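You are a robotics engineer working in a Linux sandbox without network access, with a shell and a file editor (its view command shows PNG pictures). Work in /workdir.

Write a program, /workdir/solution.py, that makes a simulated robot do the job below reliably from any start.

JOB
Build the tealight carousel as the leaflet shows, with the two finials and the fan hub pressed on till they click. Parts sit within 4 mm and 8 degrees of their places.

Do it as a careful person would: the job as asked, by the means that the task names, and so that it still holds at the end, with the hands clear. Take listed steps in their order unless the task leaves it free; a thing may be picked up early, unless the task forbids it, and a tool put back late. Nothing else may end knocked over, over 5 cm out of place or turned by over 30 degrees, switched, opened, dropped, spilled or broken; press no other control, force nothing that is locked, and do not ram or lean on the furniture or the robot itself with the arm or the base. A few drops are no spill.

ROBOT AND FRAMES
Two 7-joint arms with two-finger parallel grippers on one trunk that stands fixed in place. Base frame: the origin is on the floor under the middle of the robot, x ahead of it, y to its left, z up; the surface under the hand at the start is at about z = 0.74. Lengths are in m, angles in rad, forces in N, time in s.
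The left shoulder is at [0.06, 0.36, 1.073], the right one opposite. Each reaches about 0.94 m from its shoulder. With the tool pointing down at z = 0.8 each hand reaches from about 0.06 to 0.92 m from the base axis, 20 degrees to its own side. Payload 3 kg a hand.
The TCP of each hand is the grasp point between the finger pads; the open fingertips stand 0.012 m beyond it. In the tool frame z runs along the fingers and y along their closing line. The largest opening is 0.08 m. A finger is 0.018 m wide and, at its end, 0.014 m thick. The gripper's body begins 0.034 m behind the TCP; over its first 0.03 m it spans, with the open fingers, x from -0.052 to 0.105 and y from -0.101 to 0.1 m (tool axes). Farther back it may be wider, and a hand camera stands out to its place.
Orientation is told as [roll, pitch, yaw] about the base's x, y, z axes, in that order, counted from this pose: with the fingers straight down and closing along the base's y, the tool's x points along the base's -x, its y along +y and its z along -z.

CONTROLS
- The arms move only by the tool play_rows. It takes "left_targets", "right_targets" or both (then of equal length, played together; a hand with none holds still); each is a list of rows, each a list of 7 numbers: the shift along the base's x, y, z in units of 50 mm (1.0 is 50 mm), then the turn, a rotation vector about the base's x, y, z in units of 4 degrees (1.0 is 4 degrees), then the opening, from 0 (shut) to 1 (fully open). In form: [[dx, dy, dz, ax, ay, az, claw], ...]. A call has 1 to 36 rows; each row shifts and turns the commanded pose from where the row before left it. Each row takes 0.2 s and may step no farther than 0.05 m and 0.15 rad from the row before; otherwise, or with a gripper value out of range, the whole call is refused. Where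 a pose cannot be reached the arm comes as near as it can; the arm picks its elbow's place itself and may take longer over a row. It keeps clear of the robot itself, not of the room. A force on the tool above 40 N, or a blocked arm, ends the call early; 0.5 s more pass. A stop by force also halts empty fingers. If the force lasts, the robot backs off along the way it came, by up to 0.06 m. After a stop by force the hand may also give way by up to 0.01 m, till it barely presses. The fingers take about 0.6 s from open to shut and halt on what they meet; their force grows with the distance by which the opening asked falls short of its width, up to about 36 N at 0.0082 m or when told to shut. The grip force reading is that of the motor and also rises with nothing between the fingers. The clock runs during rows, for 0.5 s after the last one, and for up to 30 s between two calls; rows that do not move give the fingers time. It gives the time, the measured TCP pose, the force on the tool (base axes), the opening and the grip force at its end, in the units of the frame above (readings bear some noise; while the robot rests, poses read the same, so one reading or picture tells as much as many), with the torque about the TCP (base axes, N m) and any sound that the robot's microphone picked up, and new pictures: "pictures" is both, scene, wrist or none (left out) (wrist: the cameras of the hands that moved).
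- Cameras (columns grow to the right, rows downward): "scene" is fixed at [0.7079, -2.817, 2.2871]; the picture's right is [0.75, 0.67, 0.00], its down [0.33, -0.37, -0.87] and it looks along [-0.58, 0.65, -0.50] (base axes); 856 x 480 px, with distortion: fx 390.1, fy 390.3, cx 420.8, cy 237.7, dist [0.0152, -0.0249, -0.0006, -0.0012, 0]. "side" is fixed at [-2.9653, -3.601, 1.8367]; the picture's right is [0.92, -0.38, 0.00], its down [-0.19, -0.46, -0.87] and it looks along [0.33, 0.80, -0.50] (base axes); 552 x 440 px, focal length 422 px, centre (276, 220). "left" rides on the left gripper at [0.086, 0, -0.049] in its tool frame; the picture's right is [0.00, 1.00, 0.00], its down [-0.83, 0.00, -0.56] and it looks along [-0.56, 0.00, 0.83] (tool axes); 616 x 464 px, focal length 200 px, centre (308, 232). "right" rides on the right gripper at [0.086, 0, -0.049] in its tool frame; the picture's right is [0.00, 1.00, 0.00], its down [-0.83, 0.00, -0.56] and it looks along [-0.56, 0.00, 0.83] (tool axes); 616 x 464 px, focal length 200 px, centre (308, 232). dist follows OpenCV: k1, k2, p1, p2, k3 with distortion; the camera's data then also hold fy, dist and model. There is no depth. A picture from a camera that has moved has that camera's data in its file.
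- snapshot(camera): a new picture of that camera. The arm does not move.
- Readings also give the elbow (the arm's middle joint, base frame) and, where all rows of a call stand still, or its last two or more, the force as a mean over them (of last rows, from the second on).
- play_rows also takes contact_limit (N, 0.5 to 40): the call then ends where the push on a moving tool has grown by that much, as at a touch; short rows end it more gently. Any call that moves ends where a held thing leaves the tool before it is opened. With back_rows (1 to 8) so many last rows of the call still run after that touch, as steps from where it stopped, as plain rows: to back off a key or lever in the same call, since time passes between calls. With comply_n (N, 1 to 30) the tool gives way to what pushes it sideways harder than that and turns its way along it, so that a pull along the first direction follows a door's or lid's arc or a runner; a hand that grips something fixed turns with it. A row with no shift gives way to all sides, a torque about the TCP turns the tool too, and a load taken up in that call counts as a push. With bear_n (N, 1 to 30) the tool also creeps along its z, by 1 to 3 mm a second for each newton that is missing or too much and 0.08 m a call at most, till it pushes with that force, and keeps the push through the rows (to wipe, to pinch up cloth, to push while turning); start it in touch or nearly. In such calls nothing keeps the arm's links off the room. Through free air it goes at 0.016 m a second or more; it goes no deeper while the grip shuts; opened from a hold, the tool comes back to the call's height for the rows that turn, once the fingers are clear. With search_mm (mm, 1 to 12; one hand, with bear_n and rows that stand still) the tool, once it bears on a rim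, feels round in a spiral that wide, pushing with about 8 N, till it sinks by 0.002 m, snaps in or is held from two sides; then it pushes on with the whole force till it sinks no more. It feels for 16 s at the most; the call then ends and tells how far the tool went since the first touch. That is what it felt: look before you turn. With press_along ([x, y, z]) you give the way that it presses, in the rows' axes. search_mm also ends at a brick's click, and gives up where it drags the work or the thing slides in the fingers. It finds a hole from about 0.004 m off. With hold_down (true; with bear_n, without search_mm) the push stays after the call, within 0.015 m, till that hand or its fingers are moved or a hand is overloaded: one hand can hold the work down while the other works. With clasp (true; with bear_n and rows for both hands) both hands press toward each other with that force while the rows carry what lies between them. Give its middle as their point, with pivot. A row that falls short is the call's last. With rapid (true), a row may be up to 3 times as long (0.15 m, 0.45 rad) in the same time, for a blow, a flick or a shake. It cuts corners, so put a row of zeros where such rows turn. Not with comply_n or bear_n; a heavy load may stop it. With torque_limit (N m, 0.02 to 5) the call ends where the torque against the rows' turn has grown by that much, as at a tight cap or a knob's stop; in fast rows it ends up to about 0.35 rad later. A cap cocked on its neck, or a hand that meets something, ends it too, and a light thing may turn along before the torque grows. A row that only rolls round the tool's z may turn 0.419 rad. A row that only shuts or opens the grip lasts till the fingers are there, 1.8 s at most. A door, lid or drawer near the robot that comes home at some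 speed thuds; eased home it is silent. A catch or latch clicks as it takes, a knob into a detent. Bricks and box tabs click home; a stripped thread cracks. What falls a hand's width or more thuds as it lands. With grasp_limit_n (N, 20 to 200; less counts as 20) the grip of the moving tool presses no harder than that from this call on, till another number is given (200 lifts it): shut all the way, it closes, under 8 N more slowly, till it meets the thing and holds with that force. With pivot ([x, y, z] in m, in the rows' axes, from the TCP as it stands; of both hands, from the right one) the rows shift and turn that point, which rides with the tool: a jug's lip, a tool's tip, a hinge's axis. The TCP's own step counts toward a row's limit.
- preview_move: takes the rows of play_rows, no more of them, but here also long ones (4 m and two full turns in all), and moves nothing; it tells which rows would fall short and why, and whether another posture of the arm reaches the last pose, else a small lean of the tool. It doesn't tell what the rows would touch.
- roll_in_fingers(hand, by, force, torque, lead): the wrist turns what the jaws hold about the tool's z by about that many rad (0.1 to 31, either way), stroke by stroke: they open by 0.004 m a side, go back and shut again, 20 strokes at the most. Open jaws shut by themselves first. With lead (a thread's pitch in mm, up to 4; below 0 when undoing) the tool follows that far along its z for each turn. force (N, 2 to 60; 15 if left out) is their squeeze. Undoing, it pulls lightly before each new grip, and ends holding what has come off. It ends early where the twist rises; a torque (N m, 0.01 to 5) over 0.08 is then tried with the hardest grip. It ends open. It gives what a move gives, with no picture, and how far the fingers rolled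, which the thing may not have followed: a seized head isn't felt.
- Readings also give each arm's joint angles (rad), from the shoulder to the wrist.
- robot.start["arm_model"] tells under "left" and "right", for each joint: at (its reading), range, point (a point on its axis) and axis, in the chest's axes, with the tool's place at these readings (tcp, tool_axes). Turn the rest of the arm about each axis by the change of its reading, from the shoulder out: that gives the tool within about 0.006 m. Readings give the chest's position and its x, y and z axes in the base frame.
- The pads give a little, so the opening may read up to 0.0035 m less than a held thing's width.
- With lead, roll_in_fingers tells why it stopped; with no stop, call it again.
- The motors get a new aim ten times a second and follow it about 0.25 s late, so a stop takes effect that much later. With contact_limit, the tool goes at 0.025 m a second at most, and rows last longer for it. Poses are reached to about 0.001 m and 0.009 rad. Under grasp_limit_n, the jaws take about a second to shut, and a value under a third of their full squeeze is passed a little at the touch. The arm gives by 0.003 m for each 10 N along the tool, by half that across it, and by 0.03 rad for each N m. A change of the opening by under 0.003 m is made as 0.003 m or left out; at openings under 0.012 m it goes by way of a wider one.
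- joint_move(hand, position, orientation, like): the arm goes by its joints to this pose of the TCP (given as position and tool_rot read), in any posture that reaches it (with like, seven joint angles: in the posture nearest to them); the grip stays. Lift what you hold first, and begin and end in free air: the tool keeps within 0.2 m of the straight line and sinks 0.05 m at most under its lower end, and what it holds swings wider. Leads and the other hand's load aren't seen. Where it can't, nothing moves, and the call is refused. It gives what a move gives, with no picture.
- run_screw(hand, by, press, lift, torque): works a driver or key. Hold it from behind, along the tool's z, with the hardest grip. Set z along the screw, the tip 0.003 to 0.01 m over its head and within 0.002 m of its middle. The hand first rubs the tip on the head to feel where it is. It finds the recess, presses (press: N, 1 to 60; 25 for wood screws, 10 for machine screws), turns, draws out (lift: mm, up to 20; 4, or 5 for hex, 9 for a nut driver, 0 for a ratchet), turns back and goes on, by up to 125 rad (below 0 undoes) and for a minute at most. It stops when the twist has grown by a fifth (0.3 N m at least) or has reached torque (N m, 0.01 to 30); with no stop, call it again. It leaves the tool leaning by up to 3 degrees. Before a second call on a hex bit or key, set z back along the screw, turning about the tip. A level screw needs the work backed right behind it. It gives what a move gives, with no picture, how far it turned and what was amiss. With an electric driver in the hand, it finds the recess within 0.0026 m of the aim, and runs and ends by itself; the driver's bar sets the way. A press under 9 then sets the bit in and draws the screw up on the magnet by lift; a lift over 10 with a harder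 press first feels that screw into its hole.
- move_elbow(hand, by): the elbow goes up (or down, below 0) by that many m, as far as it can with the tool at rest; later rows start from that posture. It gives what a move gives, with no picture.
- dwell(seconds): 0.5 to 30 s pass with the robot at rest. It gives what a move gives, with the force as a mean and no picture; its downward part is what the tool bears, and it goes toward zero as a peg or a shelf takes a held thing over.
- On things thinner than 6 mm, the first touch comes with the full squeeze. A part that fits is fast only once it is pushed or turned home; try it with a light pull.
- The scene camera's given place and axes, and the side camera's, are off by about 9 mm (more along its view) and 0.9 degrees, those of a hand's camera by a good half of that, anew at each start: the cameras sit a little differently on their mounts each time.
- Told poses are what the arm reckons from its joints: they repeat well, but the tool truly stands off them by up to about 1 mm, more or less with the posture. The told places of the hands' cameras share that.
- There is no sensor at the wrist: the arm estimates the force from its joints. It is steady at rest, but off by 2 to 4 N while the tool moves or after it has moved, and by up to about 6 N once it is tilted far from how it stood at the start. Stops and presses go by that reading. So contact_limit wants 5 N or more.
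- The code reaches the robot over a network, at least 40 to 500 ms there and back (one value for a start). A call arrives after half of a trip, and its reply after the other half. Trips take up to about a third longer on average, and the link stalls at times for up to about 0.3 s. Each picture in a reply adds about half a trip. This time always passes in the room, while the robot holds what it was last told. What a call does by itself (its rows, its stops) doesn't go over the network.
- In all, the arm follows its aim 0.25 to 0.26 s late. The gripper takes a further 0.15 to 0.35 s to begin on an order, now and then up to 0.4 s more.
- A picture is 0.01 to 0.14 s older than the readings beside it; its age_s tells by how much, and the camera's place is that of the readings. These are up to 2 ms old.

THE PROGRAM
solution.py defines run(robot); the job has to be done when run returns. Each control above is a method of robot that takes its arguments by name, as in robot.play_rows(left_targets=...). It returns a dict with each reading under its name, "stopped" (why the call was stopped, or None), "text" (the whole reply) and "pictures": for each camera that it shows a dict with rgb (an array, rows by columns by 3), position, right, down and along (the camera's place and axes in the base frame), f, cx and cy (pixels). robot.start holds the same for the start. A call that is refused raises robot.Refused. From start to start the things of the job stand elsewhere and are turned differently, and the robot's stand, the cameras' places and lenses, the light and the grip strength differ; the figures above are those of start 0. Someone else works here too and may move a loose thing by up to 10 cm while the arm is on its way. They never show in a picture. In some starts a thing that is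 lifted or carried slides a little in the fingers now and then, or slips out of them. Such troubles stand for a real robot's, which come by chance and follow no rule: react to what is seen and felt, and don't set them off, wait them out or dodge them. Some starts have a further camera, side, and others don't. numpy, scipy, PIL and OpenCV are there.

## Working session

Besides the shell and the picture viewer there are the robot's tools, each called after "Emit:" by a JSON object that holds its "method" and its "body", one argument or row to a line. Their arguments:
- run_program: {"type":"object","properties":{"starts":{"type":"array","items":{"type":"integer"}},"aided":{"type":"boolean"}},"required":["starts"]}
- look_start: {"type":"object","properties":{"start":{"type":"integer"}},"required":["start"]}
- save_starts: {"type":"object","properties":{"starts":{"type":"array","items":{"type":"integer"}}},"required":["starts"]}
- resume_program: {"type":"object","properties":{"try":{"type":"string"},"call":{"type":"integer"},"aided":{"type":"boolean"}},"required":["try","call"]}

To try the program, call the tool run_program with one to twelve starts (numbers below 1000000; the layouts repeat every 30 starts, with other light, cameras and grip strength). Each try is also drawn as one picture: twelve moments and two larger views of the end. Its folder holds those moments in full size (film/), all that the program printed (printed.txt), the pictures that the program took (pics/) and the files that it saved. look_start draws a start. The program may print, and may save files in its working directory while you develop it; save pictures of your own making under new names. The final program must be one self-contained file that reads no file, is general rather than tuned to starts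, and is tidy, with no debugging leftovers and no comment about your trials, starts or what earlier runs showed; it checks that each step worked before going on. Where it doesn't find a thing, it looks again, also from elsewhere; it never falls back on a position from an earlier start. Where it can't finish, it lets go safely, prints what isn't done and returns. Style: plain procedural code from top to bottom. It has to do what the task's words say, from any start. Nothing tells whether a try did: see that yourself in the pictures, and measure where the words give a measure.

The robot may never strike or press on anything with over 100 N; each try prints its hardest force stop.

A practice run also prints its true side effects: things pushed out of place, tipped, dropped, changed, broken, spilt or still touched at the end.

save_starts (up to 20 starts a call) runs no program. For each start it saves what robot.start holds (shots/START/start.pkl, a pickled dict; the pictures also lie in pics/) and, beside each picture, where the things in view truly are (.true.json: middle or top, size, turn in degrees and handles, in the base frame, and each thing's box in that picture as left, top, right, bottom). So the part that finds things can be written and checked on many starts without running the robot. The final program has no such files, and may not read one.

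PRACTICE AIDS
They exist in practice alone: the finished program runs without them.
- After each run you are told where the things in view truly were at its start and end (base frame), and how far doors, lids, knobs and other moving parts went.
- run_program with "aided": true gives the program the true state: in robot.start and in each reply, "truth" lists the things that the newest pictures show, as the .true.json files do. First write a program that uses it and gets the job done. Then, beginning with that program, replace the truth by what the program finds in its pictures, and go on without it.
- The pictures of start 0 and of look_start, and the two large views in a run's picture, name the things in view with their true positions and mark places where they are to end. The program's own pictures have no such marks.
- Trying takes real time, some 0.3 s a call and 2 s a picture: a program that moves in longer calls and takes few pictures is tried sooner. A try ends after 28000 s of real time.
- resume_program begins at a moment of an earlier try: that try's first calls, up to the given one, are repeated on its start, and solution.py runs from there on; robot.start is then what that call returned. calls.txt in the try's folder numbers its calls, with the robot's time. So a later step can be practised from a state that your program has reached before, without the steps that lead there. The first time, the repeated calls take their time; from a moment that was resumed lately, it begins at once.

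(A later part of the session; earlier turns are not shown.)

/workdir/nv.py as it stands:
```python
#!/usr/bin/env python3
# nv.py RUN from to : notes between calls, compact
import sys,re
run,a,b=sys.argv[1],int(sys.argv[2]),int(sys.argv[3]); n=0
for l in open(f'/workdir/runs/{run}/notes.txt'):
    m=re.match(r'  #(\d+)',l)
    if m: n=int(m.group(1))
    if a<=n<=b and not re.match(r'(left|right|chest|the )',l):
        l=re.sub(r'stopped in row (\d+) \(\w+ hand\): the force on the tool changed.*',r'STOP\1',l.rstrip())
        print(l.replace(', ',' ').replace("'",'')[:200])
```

Emit:
{"method": "run_program", "body": {
  "starts": [72,73,74,75,76,77,78,79,80,81,82,83]
}}

```text
start 72: the program ran to its end; ended at 1091 s after 557 calls; force stops 0; side effects: none; picture: runs/019_start72/film.png
truly, at the start (base frame, m): carousel base middle [0.504, 0.057, 0.75], turned -92.0 degrees; carousel turntable middle [0.588, -0.257, 0.817], turned -87.0 degrees; green wooden tree middle [0.468, -0.197, 0.778], turned -87.0 degrees; green wooden tree middle [0.566, -0.37, 0.768], turned 39.0 degrees; green wooden tree middle [0.473, -0.303, 0.778], turned -87.0 degrees; turned pillar middle [0.611, -0.097, 0.808], turned -87.0 degrees; turned pillar middle [0.613, -0.153, 0.808], turned -87.0 degrees; cross beam middle [0.483, 0.281, 0.772], turned -2.0 degrees; fan vane middle [0.366, 0.381, 0.775], turned 88.0 degrees; fan vane middle [0.414, 0.379, 0.775], turned 88.0 degrees; fan vane middle [0.462, 0.377, 0.775], turned 88.0 degrees; fan vane middle [0.51, 0.376, 0.775], turned 88.0 degrees; fan vane middle [0.558, 0.374, 0.775], turned 88.0 degrees; fan vane middle [0.606, 0.372, 0.775], turned 88.0 degrees; cream tealight middle [0.346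, 0.214, 0.766], turned 31.0 degrees; cream tealight middle [0.419, 0.2, 0.766], turned -53.0 degrees
truly, at the end (base frame, m): carousel base middle [0.505, 0.057, 0.75], turned -92.0 degrees; carousel turntable middle [0.505, 0.057, 0.819], turned -92.0 degrees; green wooden tree middle [0.52, 0.029, 0.794], turned -180.0 degrees; green wooden tree middle [0.521, 0.083, 0.794], turned 81.0 degrees; green wooden tree middle [0.474, 0.058, 0.794], turned 2.0 degrees; turned pillar middle [0.502, -0.023, 0.81], turned -74.0 degrees; turned pillar middle [0.508, 0.137, 0.81], turned -30.0 degrees; cross beam middle [0.505, 0.057, 0.861], turned -92.0 degrees; fan vane middle [0.56, 0.02, 0.909], turned -33.0 degrees; fan vane middle [0.501, -0.01, 0.909], turned -93.0 degrees; fan vane middle [0.449, 0.093, 0.909], turned 147.0 degrees; fan vane middle [0.445, 0.026, 0.909], turned -153.0 degrees; fan vane middle [0.509, 0.123, 0.909], turned 87.0 degrees; fan vane middle [0.564, 0.086, 0.909], turned 27.0 degrees; cream tealight middle [0.564, 0.101, 0.761], turned 29.0 degrees; cream tealight middle [0.56, 0.006, 0.761], turned -55.0 degrees
The carousel is built.

start 73: the program ran to its end; ended at 1267 s after 612 calls; force stops 0; side effects: none; picture: runs/019_start73/film.png
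truly, at the start (base frame, m): carousel base middle [0.484, -0.005, 0.75], turned -93.0 degrees; carousel turntable middle [0.57, -0.315, 0.817], turned -90.0 degrees; green wooden tree middle [0.453, -0.25, 0.778], turned -90.0 degrees; green wooden tree middle [0.453, -0.303, 0.778], turned -90.0 degrees; green wooden tree middle [0.427, -0.422, 0.768], turned 4.0 degrees; turned pillar middle [0.6, -0.157, 0.808], turned -90.0 degrees; turned pillar middle [0.6, -0.213, 0.808], turned -90.0 degrees; cross beam middle [0.491, 0.235, 0.772], turned -2.0 degrees; fan vane middle [0.375, 0.335, 0.775], turned 88.0 degrees; fan vane middle [0.423, 0.333, 0.775], turned 88.0 degrees; fan vane middle [0.471, 0.331, 0.775], turned 88.0 degrees; fan vane middle [0.519, 0.33, 0.775], turned 88.0 degrees; fan vane middle [0.567, 0.328, 0.775], turned 88.0 degrees; fan vane middle [0.615, 0.326, 0.775], turned 88.0 degrees; cream tealight middle [0.391, 0.137, 0.758], turned -91.0 degrees; cream tealight middle [0.472, 0.186, 0.766], turned 6.0 degrees
truly, at the end (base frame, m): carousel base middle [0.484, -0.004, 0.75], turned -93.0 degrees; carousel turntable middle [0.484, -0.005, 0.819], turned -98.0 degrees; green wooden tree middle [0.496, -0.033, 0.794], turned 171.0 degrees; green wooden tree middle [0.454, 0.0, 0.794], turned -5.0 degrees; green wooden tree middle [0.503, 0.02, 0.794], turned 57.0 degrees; turned pillar middle [0.481, -0.084, 0.81], turned -79.0 degrees; turned pillar middle [0.488, 0.076, 0.81], turned -33.0 degrees; cross beam middle [0.485, -0.004, 0.861], turned -92.0 degrees; fan vane middle [0.473, -0.067, 0.891], turned -100.0 degrees; fan vane middle [0.494, 0.062, 0.909], turned 82.0 degrees; fan vane middle [0.432, 0.037, 0.909],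 turned 142.0 degrees; fan vane middle [0.537, -0.046, 0.909], turned -38.0 degrees; fan vane middle [0.546, 0.02, 0.909], turned 22.0 degrees; fan vane middle [0.422, -0.029, 0.909], turned -158.0 degrees; cream tealight middle [0.43, 0.047, 0.761], turned -105.0 degrees; cream tealight middle [0.544, 0.04, 0.761], turned -12.0 degrees
setback tealight at call 154 shunt
The carousel is built.

start 74: the program ran to its end; ended at 1061 s after 553 calls; force stops 0; side effects: none; picture: runs/019_start74/film.png
truly, at the start (base frame, m): carousel base middle [0.623, 0.059, 0.75], turned -92.0 degrees; carousel turntable middle [0.67, -0.265, 0.817], turned -90.0 degrees; green wooden tree middle [0.553, -0.2, 0.778], turned -90.0 degrees; green wooden tree middle [0.553, -0.253, 0.778], turned -90.0 degrees; green wooden tree middle [0.518, -0.358, 0.768], turned 21.0 degrees; turned pillar middle [0.7, -0.107, 0.808], turned -90.0 degrees; turned pillar middle [0.7, -0.163, 0.808], turned -90.0 degrees; cross beam middle [0.589, 0.28, 0.772], turned 1.0 degrees; fan vane middle [0.468, 0.375, 0.775], turned 91.0 degrees; fan vane middle [0.516, 0.375, 0.775], turned 91.0 degrees; fan vane middle [0.564, 0.376, 0.775], turned 91.0 degrees; fan vane middle [0.612, 0.376, 0.775], turned 91.0 degrees; fan vane middle [0.66, 0.377, 0.775], turned 91.0 degrees; fan vane middle [0.708, 0.378, 0.775], turned 91.0 degrees; cream tealight middle [0.492, 0.201, 0.766], turned 90.0 degrees; cream tealight middle [0.555, 0.219, 0.766], turned -89.0 degrees
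truly, at the end (base frame, m): carousel base middle [0.625, 0.058, 0.75], turned -92.0 degrees; carousel turntable middle [0.625, 0.058, 0.819], turned -95.0 degrees; green wooden tree middle [0.643, 0.083, 0.794], turned -63.0 degrees; green wooden tree middle [0.639, 0.03, 0.794], turned 173.0 degrees; green wooden tree middle [0.594, 0.06, 0.794], turned 92.0 degrees; turned pillar middle [0.623, -0.022, 0.81], turned -79.0 degrees; turned pillar middle [0.627, 0.138, 0.81], turned -77.0 degrees; cross beam middle [0.625, 0.058, 0.861], turned -92.0 degrees; fan vane middle [0.566, 0.027, 0.909], turned -153.0 degrees; fan vane middle [0.681, 0.021, 0.908], turned -33.0 degrees; fan vane middle [0.685, 0.088, 0.909], turned 27.0 degrees; fan vane middle [0.629, 0.124, 0.909], turned 87.0 degrees; fan vane middle [0.569, 0.094, 0.909], turned 147.0 degrees; fan vane middle [0.622, -0.009, 0.909], turned -93.0 degrees; cream tealight middle [0.681, 0.008, 0.761], turned 72.0 degrees; cream tealight middle [0.684, 0.104, 0.761], turned -91.0 degrees
The carousel is built.

start 75: the program ran to its end; ended at 1031 s after 561 calls; force stops 0; side effects: none; picture: runs/019_start75/film.png
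truly, at the start (base frame, m): carousel base middle [0.668, 0.11, 0.75], turned -90.0 degrees; carousel turntable middle [0.72, -0.215, 0.817], turned -90.0 degrees; green wooden tree middle [0.603, -0.15, 0.778], turned -90.0 degrees; green wooden tree middle [0.603, -0.203, 0.778], turned -90.0 degrees; green wooden tree middle [0.64, -0.325, 0.768], turned -85.0 degrees; turned pillar middle [0.75, -0.057, 0.808], turned -90.0 degrees; turned pillar middle [0.75, -0.113, 0.808], turned -90.0 degrees; cross beam middle [0.638, 0.333, 0.772], turned 0.0 degrees; fan vane middle [0.518, 0.429, 0.775], turned 90.0 degrees; fan vane middle [0.566, 0.429, 0.775], turned 90.0 degrees; fan vane middle [0.614, 0.429, 0.775], turned 90.0 degrees; fan vane middle [0.662, 0.429, 0.775], turned 90.0 degrees; fan vane middle [0.71, 0.429, 0.775], turned 90.0 degrees; fan vane middle [0.758, 0.429, 0.775], turned 90.0 degrees; cream tealight middle [0.49, 0.281, 0.766], turned 5.0 degrees; cream tealight middle [0.603, 0.272, 0.766], turned -90.0 degrees
truly, at the end (base frame, m): carousel base middle [0.669, 0.11, 0.75], turned -90.0 degrees; carousel turntable middle [0.669, 0.11, 0.819], turned -95.0 degrees; green wooden tree middle [0.687, 0.135, 0.794], turned 117.0 degrees; green wooden tree middle [0.682, 0.082, 0.794], turned 174.0 degrees; green wooden tree middle [0.638, 0.112, 0.794], turned 16.0 degrees; turned pillar middle [0.669, 0.19, 0.81], turned -74.0 degrees; turned pillar middle [0.669, 0.03, 0.81], turned -74.0 degrees; cross beam middle [0.669, 0.11, 0.861], turned -90.0 degrees; fan vane middle [0.665, 0.043, 0.909], turned -93.0 degrees; fan vane middle [0.724, 0.073, 0.909], turned -33.0 degrees; fan vane middle [0.609, 0.08, 0.909], turned -153.0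 degrees; fan vane middle [0.673, 0.176, 0.909], turned 87.0 degrees; fan vane middle [0.613, 0.146, 0.909], turned 147.0 degrees; fan vane middle [0.728, 0.139, 0.909], turned 27.0 degrees; cream tealight middle [0.726, 0.061, 0.761], turned -10.0 degrees; cream tealight middle [0.726, 0.157, 0.761], turned -90.0 degrees
The carousel is built.

start 76: the program ran to its end; ended at 1649 s after 727 calls; force stops 0; side effects: none; picture: runs/019_start76/film.png
truly, at the start (base frame, m): carousel base middle [0.581, 0.009, 0.75], turned -89.0 degrees; carousel turntable middle [0.62, -0.315, 0.817], turned -90.0 degrees; green wooden tree middle [0.503, -0.25, 0.778], turned -90.0 degrees; green wooden tree middle [0.576, -0.425, 0.768], turned -148.0 degrees; green wooden tree middle [0.503, -0.356, 0.778], turned -90.0 degrees; turned pillar middle [0.65, -0.157, 0.808], turned -90.0 degrees; turned pillar middle [0.65, -0.213, 0.808], turned -90.0 degrees; cross beam middle [0.538, 0.233, 0.772], turned 0.0 degrees; fan vane middle [0.418, 0.329, 0.775], turned 90.0 degrees; fan vane middle [0.466, 0.329, 0.775], turned 90.0 degrees; fan vane middle [0.514, 0.329, 0.775], turned 90.0 degrees; fan vane middle [0.562, 0.329, 0.775], turned 90.0 degrees; fan vane middle [0.61, 0.329, 0.775], turned 90.0 degrees; fan vane middle [0.658, 0.329, 0.775], turned 90.0 degrees; cream tealight middle [0.401, 0.153, 0.766], turned 19.0 degrees; cream tealight middle [0.497, 0.154, 0.766], turned -143.0 degrees
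truly, at the end (base frame, m): carousel base middle [0.581, 0.009, 0.75], turned -89.0 degrees; carousel turntable middle [0.581, 0.009, 0.819], turned -78.0 degrees; green wooden tree middle [0.602, -0.015, 0.794], turned -169.0 degrees; green wooden tree middle [0.59, 0.038, 0.794], turned -92.0 degrees; green wooden tree middle [0.551, 0.003, 0.794], turned 27.0 degrees; turned pillar middle [0.583, -0.071, 0.81], turned -74.0 degrees; turned pillar middle [0.579, 0.089, 0.81], turned -88.0 degrees; cross beam middle [0.581, 0.009, 0.861], turned -89.0 degrees; fan vane middle [0.593, -0.056, 0.909], turned -79.0 degrees; fan vane middle [0.462, 0.327, 0.772], turned 89.0 degrees; fan vane middle [0.517, 0.032, 0.908], turned 160.0 degrees; fan vane middle [0.631, 0.053, 0.908], turned 40.0 degrees; fan vane middle [0.568, 0.076, 0.908], turned 100.0 degrees; fan vane middle [0.53, -0.033, 0.909], turned -139.0 degrees; cream tealight middle [0.637, 0.057, 0.761], turned 21.0 degrees; cream tealight middle [0.525, -0.041, 0.761], turned -158.0 degrees
setback tealight at call 154 shunt
setback tealight at call 185 shunt
setback vane at call 675 
Not done: vane

start 77: the program ran to its end; ended at 1034 s after 562 calls; force stops 0; side effects: none; picture: runs/019_start77/film.png
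truly, at the start (base frame, m): carousel base middle [0.561, 0.133, 0.75], turned -93.0 degrees; carousel turntable middle [0.635, -0.219, 0.817], turned -89.0 degrees; green wooden tree middle [0.517, -0.156, 0.778], turned -89.0 degrees; green wooden tree middle [0.469, -0.324, 0.768], turned 78.0 degrees; green wooden tree middle [0.519, -0.262, 0.778], turned -89.0 degrees; turned pillar middle [0.663, -0.061, 0.808], turned -89.0 degrees; turned pillar middle [0.664, -0.117, 0.808], turned -89.0 degrees; cross beam middle [0.546, 0.377, 0.772], turned 1.0 degrees; fan vane middle [0.424, 0.471, 0.775], turned 91.0 degrees; fan vane middle [0.472, 0.472, 0.775], turned 91.0 degrees; fan vane middle [0.52, 0.473, 0.775], turned 91.0 degrees; fan vane middle [0.568, 0.473, 0.775], turned 91.0 degrees; fan vane middle [0.616, 0.474, 0.775], turned 91.0 degrees; fan vane middle [0.664, 0.475, 0.775], turned 91.0 degrees; cream tealight middle [0.414, 0.379, 0.766], turned 164.0 degrees; cream tealight middle [0.417, 0.278, 0.759], turned -42.0 degrees
truly, at the end (base frame, m): carousel base middle [0.561, 0.133, 0.75], turned -93.0 degrees; carousel turntable middle [0.562, 0.133, 0.819], turned -97.0 degrees; green wooden tree middle [0.58, 0.158, 0.794], turned 116.0 degrees; green wooden tree middle [0.531, 0.137, 0.794], turned 132.0 degrees; green wooden tree middle [0.574, 0.105, 0.794], turned 173.0 degrees; turned pillar middle [0.557, 0.053, 0.81], turned -64.0 degrees; turned pillar middle [0.565, 0.213, 0.81], turned -76.0 degrees; cross beam middle [0.562, 0.133, 0.861], turned -93.0 degrees; fan vane middle [0.618, 0.094, 0.908], turned -35.0 degrees; fan vane middle [0.502, 0.104, 0.909], turned -155.0 degrees; fan vane middle [0.568, 0.199, 0.909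], turned 85.0 degrees; fan vane middle [0.508, 0.17, 0.909], turned 145.0 degrees; fan vane middle [0.623, 0.16, 0.908], turned 25.0 degrees; fan vane middle [0.557, 0.066, 0.908], turned -95.0 degrees; cream tealight middle [0.507, 0.183, 0.761], turned 147.0 degrees; cream tealight middle [0.616, 0.082, 0.761], turned -53.0 degrees
The carousel is built.

start 78: the program did not end by itself; ended at 123 s after 65 calls; force stops 0; side effects: none; picture: runs/019_start78/film.png
truly, at the start (base frame, m): carousel base middle [0.627, 0.165, 0.75], turned -88.0 degrees; carousel turntable middle [0.67, -0.165, 0.817], turned -90.0 degrees; green wooden tree middle [0.67, -0.271, 0.768], turned 151.0 degrees; green wooden tree middle [0.553, -0.153, 0.778], turned -90.0 degrees; green wooden tree middle [0.528, -0.253, 0.768], turned 103.0 degrees; turned pillar middle [0.7, -0.007, 0.808], turned -90.0 degrees; turned pillar middle [0.7, -0.063, 0.808], turned -90.0 degrees; cross beam middle [0.589, 0.387, 0.772], turned 2.0 degrees; fan vane middle [0.466, 0.478, 0.775], turned 92.0 degrees; fan vane middle [0.514, 0.48, 0.775], turned 92.0 degrees; fan vane middle [0.562, 0.482, 0.775], turned 92.0 degrees; fan vane middle [0.61, 0.483, 0.775], turned 92.0 degrees; fan vane middle [0.658, 0.485, 0.775], turned 92.0 degrees; fan vane middle [0.706, 0.487, 0.775], turned 92.0 degrees; cream tealight middle [0.466, 0.275, 0.759], turned -1.0 degrees; cream tealight middle [0.544, 0.311, 0.766], turned -135.0 degrees
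truly, at the end (base frame, m): carousel base middle [0.627, 0.165, 0.75], turned -88.0 degrees; carousel turntable middle [0.67, -0.165, 0.817], turned -90.0 degrees; green wooden tree middle [0.67, -0.271, 0.768], turned 151.0 degrees; green wooden tree middle [0.553, -0.153, 0.778], turned -90.0 degrees; green wooden tree middle [0.528, -0.253, 0.768], turned 103.0 degrees; turned pillar middle [0.7, -0.007, 0.808], turned -90.0 degrees; turned pillar middle [0.7, -0.063, 0.808], turned -90.0 degrees; cross beam middle [0.589, 0.387, 0.772], turned 2.0 degrees; fan vane middle [0.466, 0.478, 0.775], turned 92.0 degrees; fan vane middle [0.514, 0.48, 0.775], turned 92.0 degrees; fan vane middle [0.562, 0.482, 0.775], turned 92.0 degrees; fan vane middle [0.61, 0.483, 0.775], turned 92.0 degrees; fan vane middle [0.658, 0.485, 0.775], turned 92.0 degrees; fan vane middle [0.706, 0.487, 0.775], turned 92.0 degrees; cream tealight middle [0.466, 0.275, 0.759], turned -1.0 degrees; cream tealight middle [0.544, 0.311, 0.766], turned -135.0 degrees

start 79: the program ran to its end; ended at 1184 s after 591 calls; force stops 0; side effects: none; picture: runs/019_start79/film.png
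truly, at the start (base frame, m): carousel base middle [0.535, 0.104, 0.75], turned -88.0 degrees; carousel turntable middle [0.57, -0.215, 0.817], turned -90.0 degrees; green wooden tree middle [0.453, -0.15, 0.778], turned -90.0 degrees; green wooden tree middle [0.591, -0.314, 0.768], turned -1.0 degrees; green wooden tree middle [0.392, -0.311, 0.768], turned 103.0 degrees; turned pillar middle [0.6, -0.057, 0.808], turned -90.0 degrees; turned pillar middle [0.6, -0.113, 0.808], turned -90.0 degrees; cross beam middle [0.488, 0.333, 0.772], turned 0.0 degrees; fan vane middle [0.368, 0.429, 0.775], turned 90.0 degrees; fan vane middle [0.416, 0.429, 0.775], turned 90.0 degrees; fan vane middle [0.464, 0.429, 0.775], turned 90.0 degrees; fan vane middle [0.512, 0.429, 0.775], turned 90.0 degrees; fan vane middle [0.56, 0.429, 0.775], turned 90.0 degrees; fan vane middle [0.608, 0.429, 0.775], turned 90.0 degrees; cream tealight middle [0.339, 0.331, 0.766], turned 126.0 degrees; cream tealight middle [0.453, 0.272, 0.766], turned -90.0 degrees
truly, at the end (base frame, m): carousel base middle [0.54, 0.106, 0.75], turned -91.0 degrees; carousel turntable middle [0.54, 0.106, 0.819], turned -94.0 degrees; green wooden tree middle [0.558, 0.131, 0.794], turned 73.0 degrees; green wooden tree middle [0.554, 0.078, 0.794], turned -97.0 degrees; green wooden tree middle [0.509, 0.108, 0.794], turned 177.0 degrees; turned pillar middle [0.542, 0.185, 0.81], turned -75.0 degrees; turned pillar middle [0.539, 0.026, 0.81], turned -76.0 degrees; cross beam middle [0.54, 0.105, 0.861], turned -91.0 degrees; fan vane middle [0.598, 0.072, 0.909], turned -31.0 degrees; fan vane middle [0.539, 0.039, 0.909], turned -91.0 degrees; fan vane middle [0.483, 0.141, 0.909], turned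 149.0 degrees; fan vane middle [0.542, 0.173, 0.908], turned 89.0 degrees; fan vane middle [0.599, 0.138, 0.909], turned 29.0 degrees; fan vane middle [0.482, 0.074, 0.909], turned -151.0 degrees; cream tealight middle [0.482, 0.058, 0.761], turned 79.0 degrees; cream tealight middle [0.597, 0.057, 0.761], turned -106.0 degrees
setback tealight at call 102 
The carousel is built.

start 80: the program ran to its end; ended at 1127 s after 555 calls; force stops 0; side effects: none; picture: runs/019_start80/film.png
truly, at the start (base frame, m): carousel base middle [0.524, -0.021, 0.75], turned -95.0 degrees; carousel turntable middle [0.62, -0.365, 0.817], turned -90.0 degrees; green wooden tree middle [0.503, -0.3, 0.778], turned -90.0 degrees; green wooden tree middle [0.503, -0.353, 0.778], turned -90.0 degrees; green wooden tree middle [0.424, -0.46, 0.768], turned -85.0 degrees; turned pillar middle [0.65, -0.207, 0.808], turned -90.0 degrees; turned pillar middle [0.65, -0.263, 0.808], turned -90.0 degrees; cross beam middle [0.529, 0.216, 0.772], turned -8.0 degrees; fan vane middle [0.423, 0.328, 0.775], turned 82.0 degrees; fan vane middle [0.471, 0.322, 0.775], turned 82.0 degrees; fan vane middle [0.518, 0.315, 0.775], turned 82.0 degrees; fan vane middle [0.566, 0.308, 0.775], turned 82.0 degrees; fan vane middle [0.613, 0.301, 0.775], turned 82.0 degrees; fan vane middle [0.661, 0.295, 0.775], turned 82.0 degrees; cream tealight middle [0.39, 0.135, 0.758], turned 102.0 degrees; cream tealight middle [0.486, 0.161, 0.766], turned -98.0 degrees
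truly, at the end (base frame, m): carousel base middle [0.524, -0.021, 0.75], turned -95.0 degrees; carousel turntable middle [0.524, -0.021, 0.819], turned -96.0 degrees; green wooden tree middle [0.537, -0.05, 0.794], turned 173.0 degrees; green wooden tree middle [0.494, -0.018, 0.794], turned 57.0 degrees; green wooden tree middle [0.543, 0.004, 0.794], turned -79.0 degrees; turned pillar middle [0.517, -0.101, 0.81], turned -83.0 degrees; turned pillar middle [0.532, 0.058, 0.81], turned -36.0 degrees; cross beam middle [0.525, -0.022, 0.861], turned -95.0 degrees; fan vane middle [0.471, 0.018, 0.909], turned 143.0 degrees; fan vane middle [0.532, 0.044, 0.909], turned 83.0 degrees; fan vane middle [0.516, -0.088, 0.908], turned -97.0 degrees; fan vane middle [0.586, 0.004, 0.909], turned 23.0 degrees; fan vane middle [0.463, -0.048, 0.908], turned -157.0 degrees; fan vane middle [0.577, -0.062, 0.909], turned -37.0 degrees; cream tealight middle [0.577, -0.074, 0.761], turned 106.0 degrees; cream tealight middle [0.472, 0.03, 0.761], turned -103.0 degrees
The carousel is built.

start 81: the program ran to its end; ended at 1184 s after 585 calls; force stops 0; side effects: none; picture: runs/019_start81/film.png
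truly, at the start (base frame, m): carousel base middle [0.478, 0.101, 0.75], turned -92.0 degrees; carousel turntable middle [0.57, -0.215, 0.817], turned -90.0 degrees; green wooden tree middle [0.453, -0.15, 0.778], turned -90.0 degrees; green wooden tree middle [0.453, -0.203, 0.778], turned -90.0 degrees; green wooden tree middle [0.381, -0.304, 0.768], turned 63.0 degrees; turned pillar middle [0.6, -0.057, 0.808], turned -90.0 degrees; turned pillar middle [0.6, -0.113, 0.808], turned -90.0 degrees; cross beam middle [0.488, 0.333, 0.772], turned 0.0 degrees; fan vane middle [0.368, 0.429, 0.775], turned 90.0 degrees; fan vane middle [0.416, 0.429, 0.775], turned 90.0 degrees; fan vane middle [0.464, 0.429, 0.775], turned 90.0 degrees; fan vane middle [0.512, 0.429, 0.775], turned 90.0 degrees; fan vane middle [0.56, 0.429, 0.775], turned 90.0 degrees; fan vane middle [0.608, 0.429, 0.775], turned 90.0 degrees; cream tealight middle [0.378, 0.247, 0.766], turned -104.0 degrees; cream tealight middle [0.453, 0.272, 0.766], turned -90.0 degrees
truly, at the end (base frame, m): carousel base middle [0.48, 0.101, 0.75], turned -92.0 degrees; carousel turntable middle [0.48, 0.101, 0.819], turned -94.0 degrees; green wooden tree middle [0.497, 0.127, 0.794], turned -78.0 degrees; green wooden tree middle [0.449, 0.104, 0.794], turned 121.0 degrees; turned pillar middle [0.477, 0.022, 0.81], turned -77.0 degrees; turned pillar middle [0.483, 0.181, 0.81], turned -46.0 degrees; cross beam middle [0.48, 0.101, 0.861], turned -92.0 degrees; fan vane middle [0.476, 0.034, 0.909], turned -94.0 degrees; fan vane middle [0.42, 0.071, 0.909], turned -154.0 degrees; fan vane middle [0.484, 0.168, 0.909], turned 86.0 degrees; fan vane middle [0.424, 0.138, 0.909], turned 146.0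 degrees; fan vane middle [0.54, 0.131, 0.909], turned 26.0 degrees; fan vane middle [0.536, 0.064, 0.908], turned -34.0 degrees; cream tealight middle [0.421, 0.056, 0.761], turned -136.0 degrees; cream tealight middle [0.424, 0.151, 0.761], turned -106.0 degrees; cream tealight middle [0.538, 0.146, 0.761], turned -92.0 degrees
The carousel is built.

start 82: the program ran to its end; ended at 1053 s after 493 calls; force stops 0; side effects: none; picture: runs/019_start82/film.png
truly, at the start (base frame, m): carousel base middle [0.595, 0.171, 0.75], turned -88.0 degrees; carousel turntable middle [0.67, -0.165, 0.817], turned -90.0 degrees; green wooden tree middle [0.579, -0.28, 0.768], turned -139.0 degrees; green wooden tree middle [0.553, -0.153, 0.778], turned -90.0 degrees; green wooden tree middle [0.531, -0.276, 0.768], turned -162.0 degrees; turned pillar middle [0.7, -0.007, 0.808], turned -90.0 degrees; turned pillar middle [0.7, -0.063, 0.808], turned -90.0 degrees; cross beam middle [0.585, 0.408, 0.772], turned -7.0 degrees; fan vane middle [0.478, 0.519, 0.775], turned 83.0 degrees; fan vane middle [0.525, 0.512, 0.775], turned 83.0 degrees; fan vane middle [0.573, 0.506, 0.775], turned 83.0 degrees; fan vane middle [0.621, 0.5, 0.775], turned 83.0 degrees; fan vane middle [0.668, 0.494, 0.775], turned 83.0 degrees; fan vane middle [0.716, 0.488, 0.775], turned 83.0 degrees; cream tealight middle [0.473, 0.361, 0.766], turned -97.0 degrees; cream tealight middle [0.542, 0.352, 0.766], turned -97.0 degrees
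truly, at the end (base frame, m): carousel base middle [0.596, 0.171, 0.75], turned -88.0 degrees; carousel turntable middle [0.596, 0.171, 0.819], turned -90.0 degrees; green wooden tree middle [0.565, 0.171, 0.794], turned -44.0 degrees; green wooden tree middle [0.611, 0.197, 0.794], turned 108.0 degrees; green wooden tree middle [0.611, 0.144, 0.794], turned -13.0 degrees; turned pillar middle [0.651, 0.057, 0.749], turned -98.0 degrees; turned pillar middle [0.598, 0.091, 0.81], turned -67.0 degrees; cross beam middle [0.585, 0.408, 0.772], turned -7.0 degrees; fan vane middle [0.478, 0.519, 0.775], turned 83.0 degrees; fan vane middle [0.525, 0.512, 0.775], turned 83.0 degrees; fan vane middle [0.573, 0.506, 0.775], turned 83.0 degrees; fan vane middle [0.621, 0.5, 0.775], turned 83.0 degrees; fan vane middle [0.668, 0.494, 0.775], turned 83.0 degrees; fan vane middle [0.716, 0.488, 0.775], turned 83.0 degrees; cream tealight middle [0.538, 0.216, 0.761], turned -111.0 degrees; cream tealight middle [0.651, 0.22, 0.761], turned -111.0 degrees
setback tealight at call 154 shunt
setback turntable at call 213 
setback pillar at call 412 
Not done: pillar, beam, finial, hub, vane

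start 83: the program ran to its end; ended at 1141 s after 591 calls; force stops 0; side effects: none; picture: runs/019_start83/film.png
truly, at the start (base frame, m): carousel base middle [0.617, 0.114, 0.75], turned -93.0 degrees; carousel turntable middle [0.679, -0.203, 0.817], turned -88.0 degrees; green wooden tree middle [0.559, -0.143, 0.778], turned -88.0 degrees; green wooden tree middle [0.561, -0.196, 0.778], turned -88.0 degrees; green wooden tree middle [0.585, -0.322, 0.768], turned -95.0 degrees; turned pillar middle [0.703, -0.044, 0.808], turned -88.0 degrees; turned pillar middle [0.705, -0.1, 0.808], turned -88.0 degrees; cross beam middle [0.592, 0.355, 0.772], turned -1.0 degrees; fan vane middle [0.474, 0.453, 0.775], turned 89.0 degrees; fan vane middle [0.522, 0.452, 0.775], turned 89.0 degrees; fan vane middle [0.57, 0.451, 0.775], turned 89.0 degrees; fan vane middle [0.618, 0.45, 0.775], turned 89.0 degrees; fan vane middle [0.666, 0.45, 0.775], turned 89.0 degrees; fan vane middle [0.714, 0.449, 0.775], turned 89.0 degrees; cream tealight middle [0.443, 0.34, 0.766], turned -37.0 degrees; cream tealight middle [0.549, 0.247, 0.759], turned -2.0 degrees
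truly, at the end (base frame, m): carousel base middle [0.618, 0.114, 0.75], turned -93.0 degrees; carousel turntable middle [0.618, 0.113, 0.819], turned -95.0 degrees; green wooden tree middle [0.631, 0.085, 0.794], turned -3.0 degrees; green wooden tree middle [0.636, 0.139, 0.794], turned 144.0 degrees; green wooden tree middle [0.587, 0.116, 0.794], turned 8.0 degrees; turned pillar middle [0.613, 0.034, 0.81], turned -70.0 degrees; turned pillar middle [0.623, 0.193, 0.81], turned -55.0 degrees; cross beam middle [0.618, 0.114, 0.861], turned -93.0 degrees; fan vane middle [0.675, 0.076, 0.908], turned -33.0 degrees; fan vane middle [0.616, 0.046, 0.908], turned -93.0 degrees; fan vane middle [0.622, 0.179, 0.909], turned 87.0 degrees; fan vane middle [0.678, 0.143, 0.909], turned 27.0 degrees; fan vane middle [0.563, 0.149, 0.909], turned 147.0 degrees; fan vane middle [0.559, 0.082, 0.909], turned -153.0 degrees; cream tealight middle [0.559, 0.069, 0.761], turned -69.0 degrees; cream tealight middle [0.672, 0.062, 0.761], turned -27.0 degrees
setback tealight at call 154 shunt
The carousel is built.
```

```bash
cd /workdir; free -m; ls runs/019_start78; tail -5 runs/019_start78/printed.txt runs/019_start78/calls.txt | cut -c1-200; tail -12 runs/019_start78/notes.txt | cut -c1-150; echo; grep "CHECKP" runs/019_start72/notes.txt | tail -1;  grep "CHECKP" runs/019_start7[2-9]/notes.txt | grep " 65 "
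```

```text
               total        used        free      shared  buff/cache   available
Mem:            3984         345        3666          13         193        3639
Swap:              0           0           0
calls.txt
film
film.png
notes.txt
pics
printed.txt
solution.py
  #64 p l 14  t=121.7 [0.7747, 0.3624, 0.9198] [0.2, 0.1, -164.9] F [-1.0, -2.3, -2.2] w 0.0799 0.1    
  #65 p l 2  t=122.8 [0.7746, 0.3625, 0.9199] [0.2, 0.1, -164.9] F [-1.0, -2.3, -2.2] w 0.0799 0.0    PIC21
  cand beam False [-38.0349, 221.4059, 12.085] 0 score 0.73 good 0.90 low 26.5 True
  cand vane False [-17.6191, 322.5604, 18.34] 3 score 0.90 good 0.93 low 24.3 True
  cand vane False [-65.7349, 320.8036, 18.4924] 3 score 0.89 good 0.96 low 24.5 True
  cand vane False [30.3535, 324.3147, 18.4449] 3 score 0.88 good 0.96 low 24.5 True
  cand vane False [78.4446, 325.8828, 18.4455] 3 score 0.87 good 0.99 low 24.3 True
  cand vane False [-161.7316, 317.2924, 18.6026] 3 score 0.85 good 0.86 low 24.2 True
  cand vane False [-113.8655, 319.1506, 18.4748] 4 score 0.82 good 0.95 low 24.2 True
  cand tealight False [101.7102, 118.6179, -4.4702] 0 score 0.84 good 0.90 low 0.5 True
  cand tealight False [-8.4896, 168.8348, 13.521] 0 score 0.77 good 0.85 low 18.5 True
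  cand tealight False [-82.8397, 146.2416, 13.4901] 0 score 0.75 good 0.90 low 18.5 True

CHECKPOINT 531 vane real 663
runs/019_start72/notes.txt:CHECKPOINT 65 tealight real 109
runs/019_start73/notes.txt:CHECKPOINT 65 tealight real 204
runs/019_start74/notes.txt:CHECKPOINT 65 tealight real 105
runs/019_start75/notes.txt:CHECKPOINT 65 tealight real 180
runs/019_start76/notes.txt:CHECKPOINT 65 tealight real 196
runs/019_start77/notes.txt:CHECKPOINT 65 tealight real 200
runs/019_start79/notes.txt:CHECKPOINT 65 tealight real 100tail: option used in invalid context -- 5
```

View /workdir/runs/019_start73/film.png

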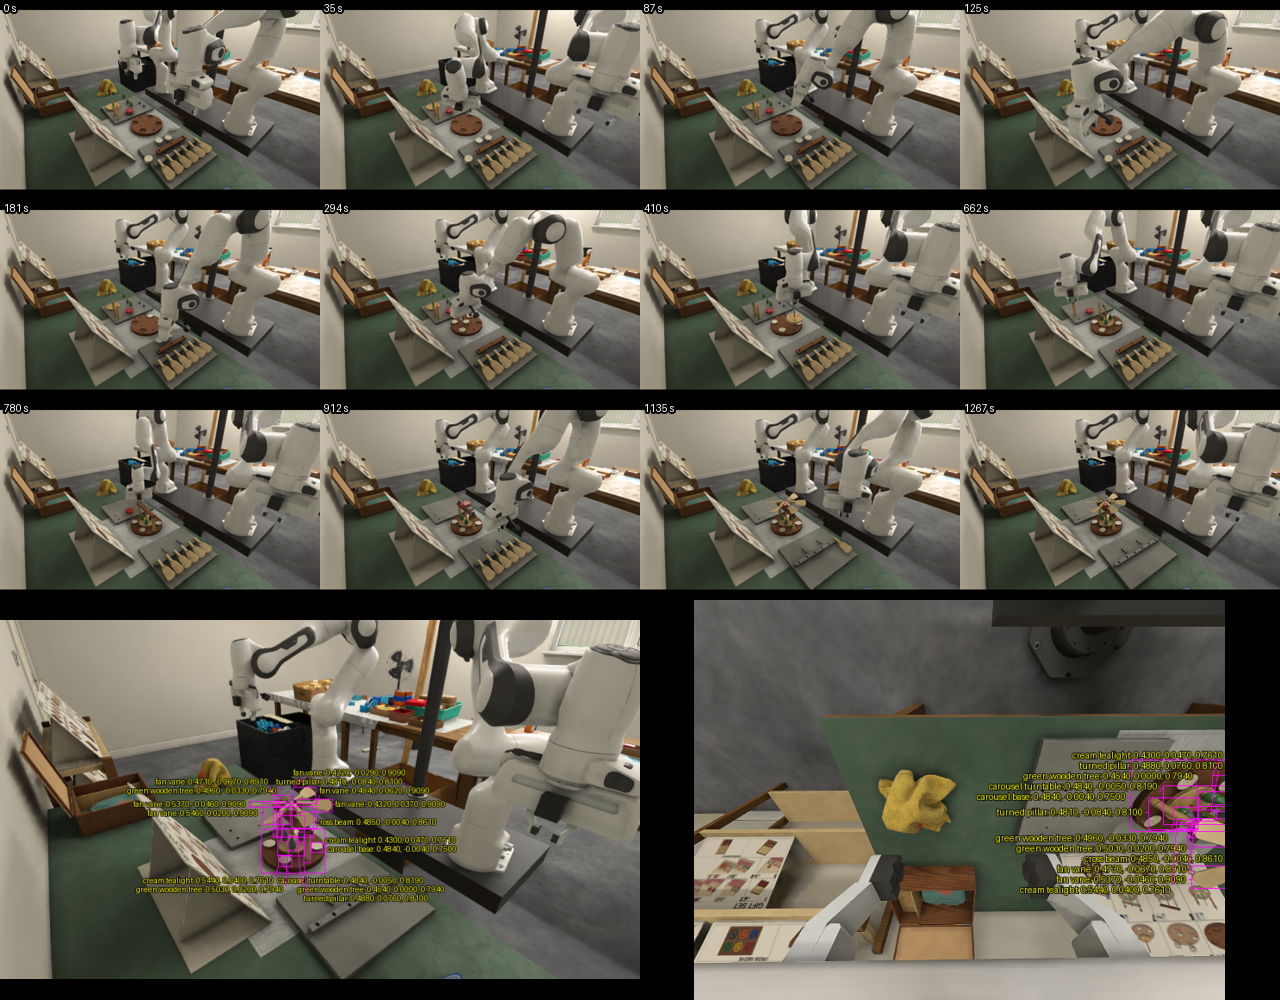

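```bash
cd /workdir && ./nv.py 019_start73 560 612 | grep "  #" | cut -c1-140 | sed -n '5,16p'; python3 rv.py 019_start73 572-612 330 6
```

```text
  #567 p l 2  t=1139.5 [0.3542 0.3793 0.8451] [-2.3 2.7 87.7] F [-1.4 -1.5 -1.4] w 0.0221 0.2    PIC141
  #569 p l 7  t=1142.2 [0.3736 0.3056 0.8297] [-2.2 2.6 87.7] F [-1.1 -2.3 2.5] w 0.0221 0.0
  #570 p l 2  t=1143.3 [0.3735 0.3059 0.8296] [-2.2 2.7 87.7] F [-2.2 -2.1 2.2] w 0.0221 0.1    PIC142
  #571 p l 5  t=1145.3 [0.3736 0.3047 0.819] [0.5 2.3 87.8] F [-2.6 -2.6 1.7] w 0.0221 0.1
  #572 p l 6 {contact_limit: 7} t=1147.4 [0.3746 0.3046 0.7892] [0.5 2.4 87.9] F [-3.5 -2.3 0.7] w 0.0221 0.0
  #573 p l 2  t=1149.0 [0.3747 0.3047 0.7892] [0.5 2.4 87.9] F [-3.6 -2.0 1.1] w 0.0092 34.3
  #574 p l 5  t=1150.8 [0.3739 0.3055 0.8069] [0.5 2.4 87.9] F [-1.5 -2.9 -0.3] w 0.0092 33.8
  #576 p l 36  t=1159.5 [0.5139 -0.0825 0.9712] [-0.3 -1.9 -99.0] F [-2.4 0.2 0.7] w 0.0092 34.2
  #577 p l 1  t=1160.5 [0.5138 -0.0825 0.9711] [-0.3 -2.0 -99.5] F [-2.1 -1.8 0.4] w 0.0092 34.1
  #578 p l 2  t=1161.7 [0.5139 -0.0825 0.9711] [-0.4 -2.0 -99.5] F [-2.2 -1.8 0.3] w 0.0092 33.9    PIC143
  #579 p l 6  t=1163.8 [0.4801 -0.0381 0.965] [-0.4 -2.3 -98.9] F [-3.8 -2.8 0.7] w 0.0092 34.0
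  #580 p l 2  t=1165.0 [0.4801 -0.0383 0.9652] [-0.4 -2.3 -98.9] F [-4.5 -2.9 0.5] w 0.0092 34.1    PIC144
```

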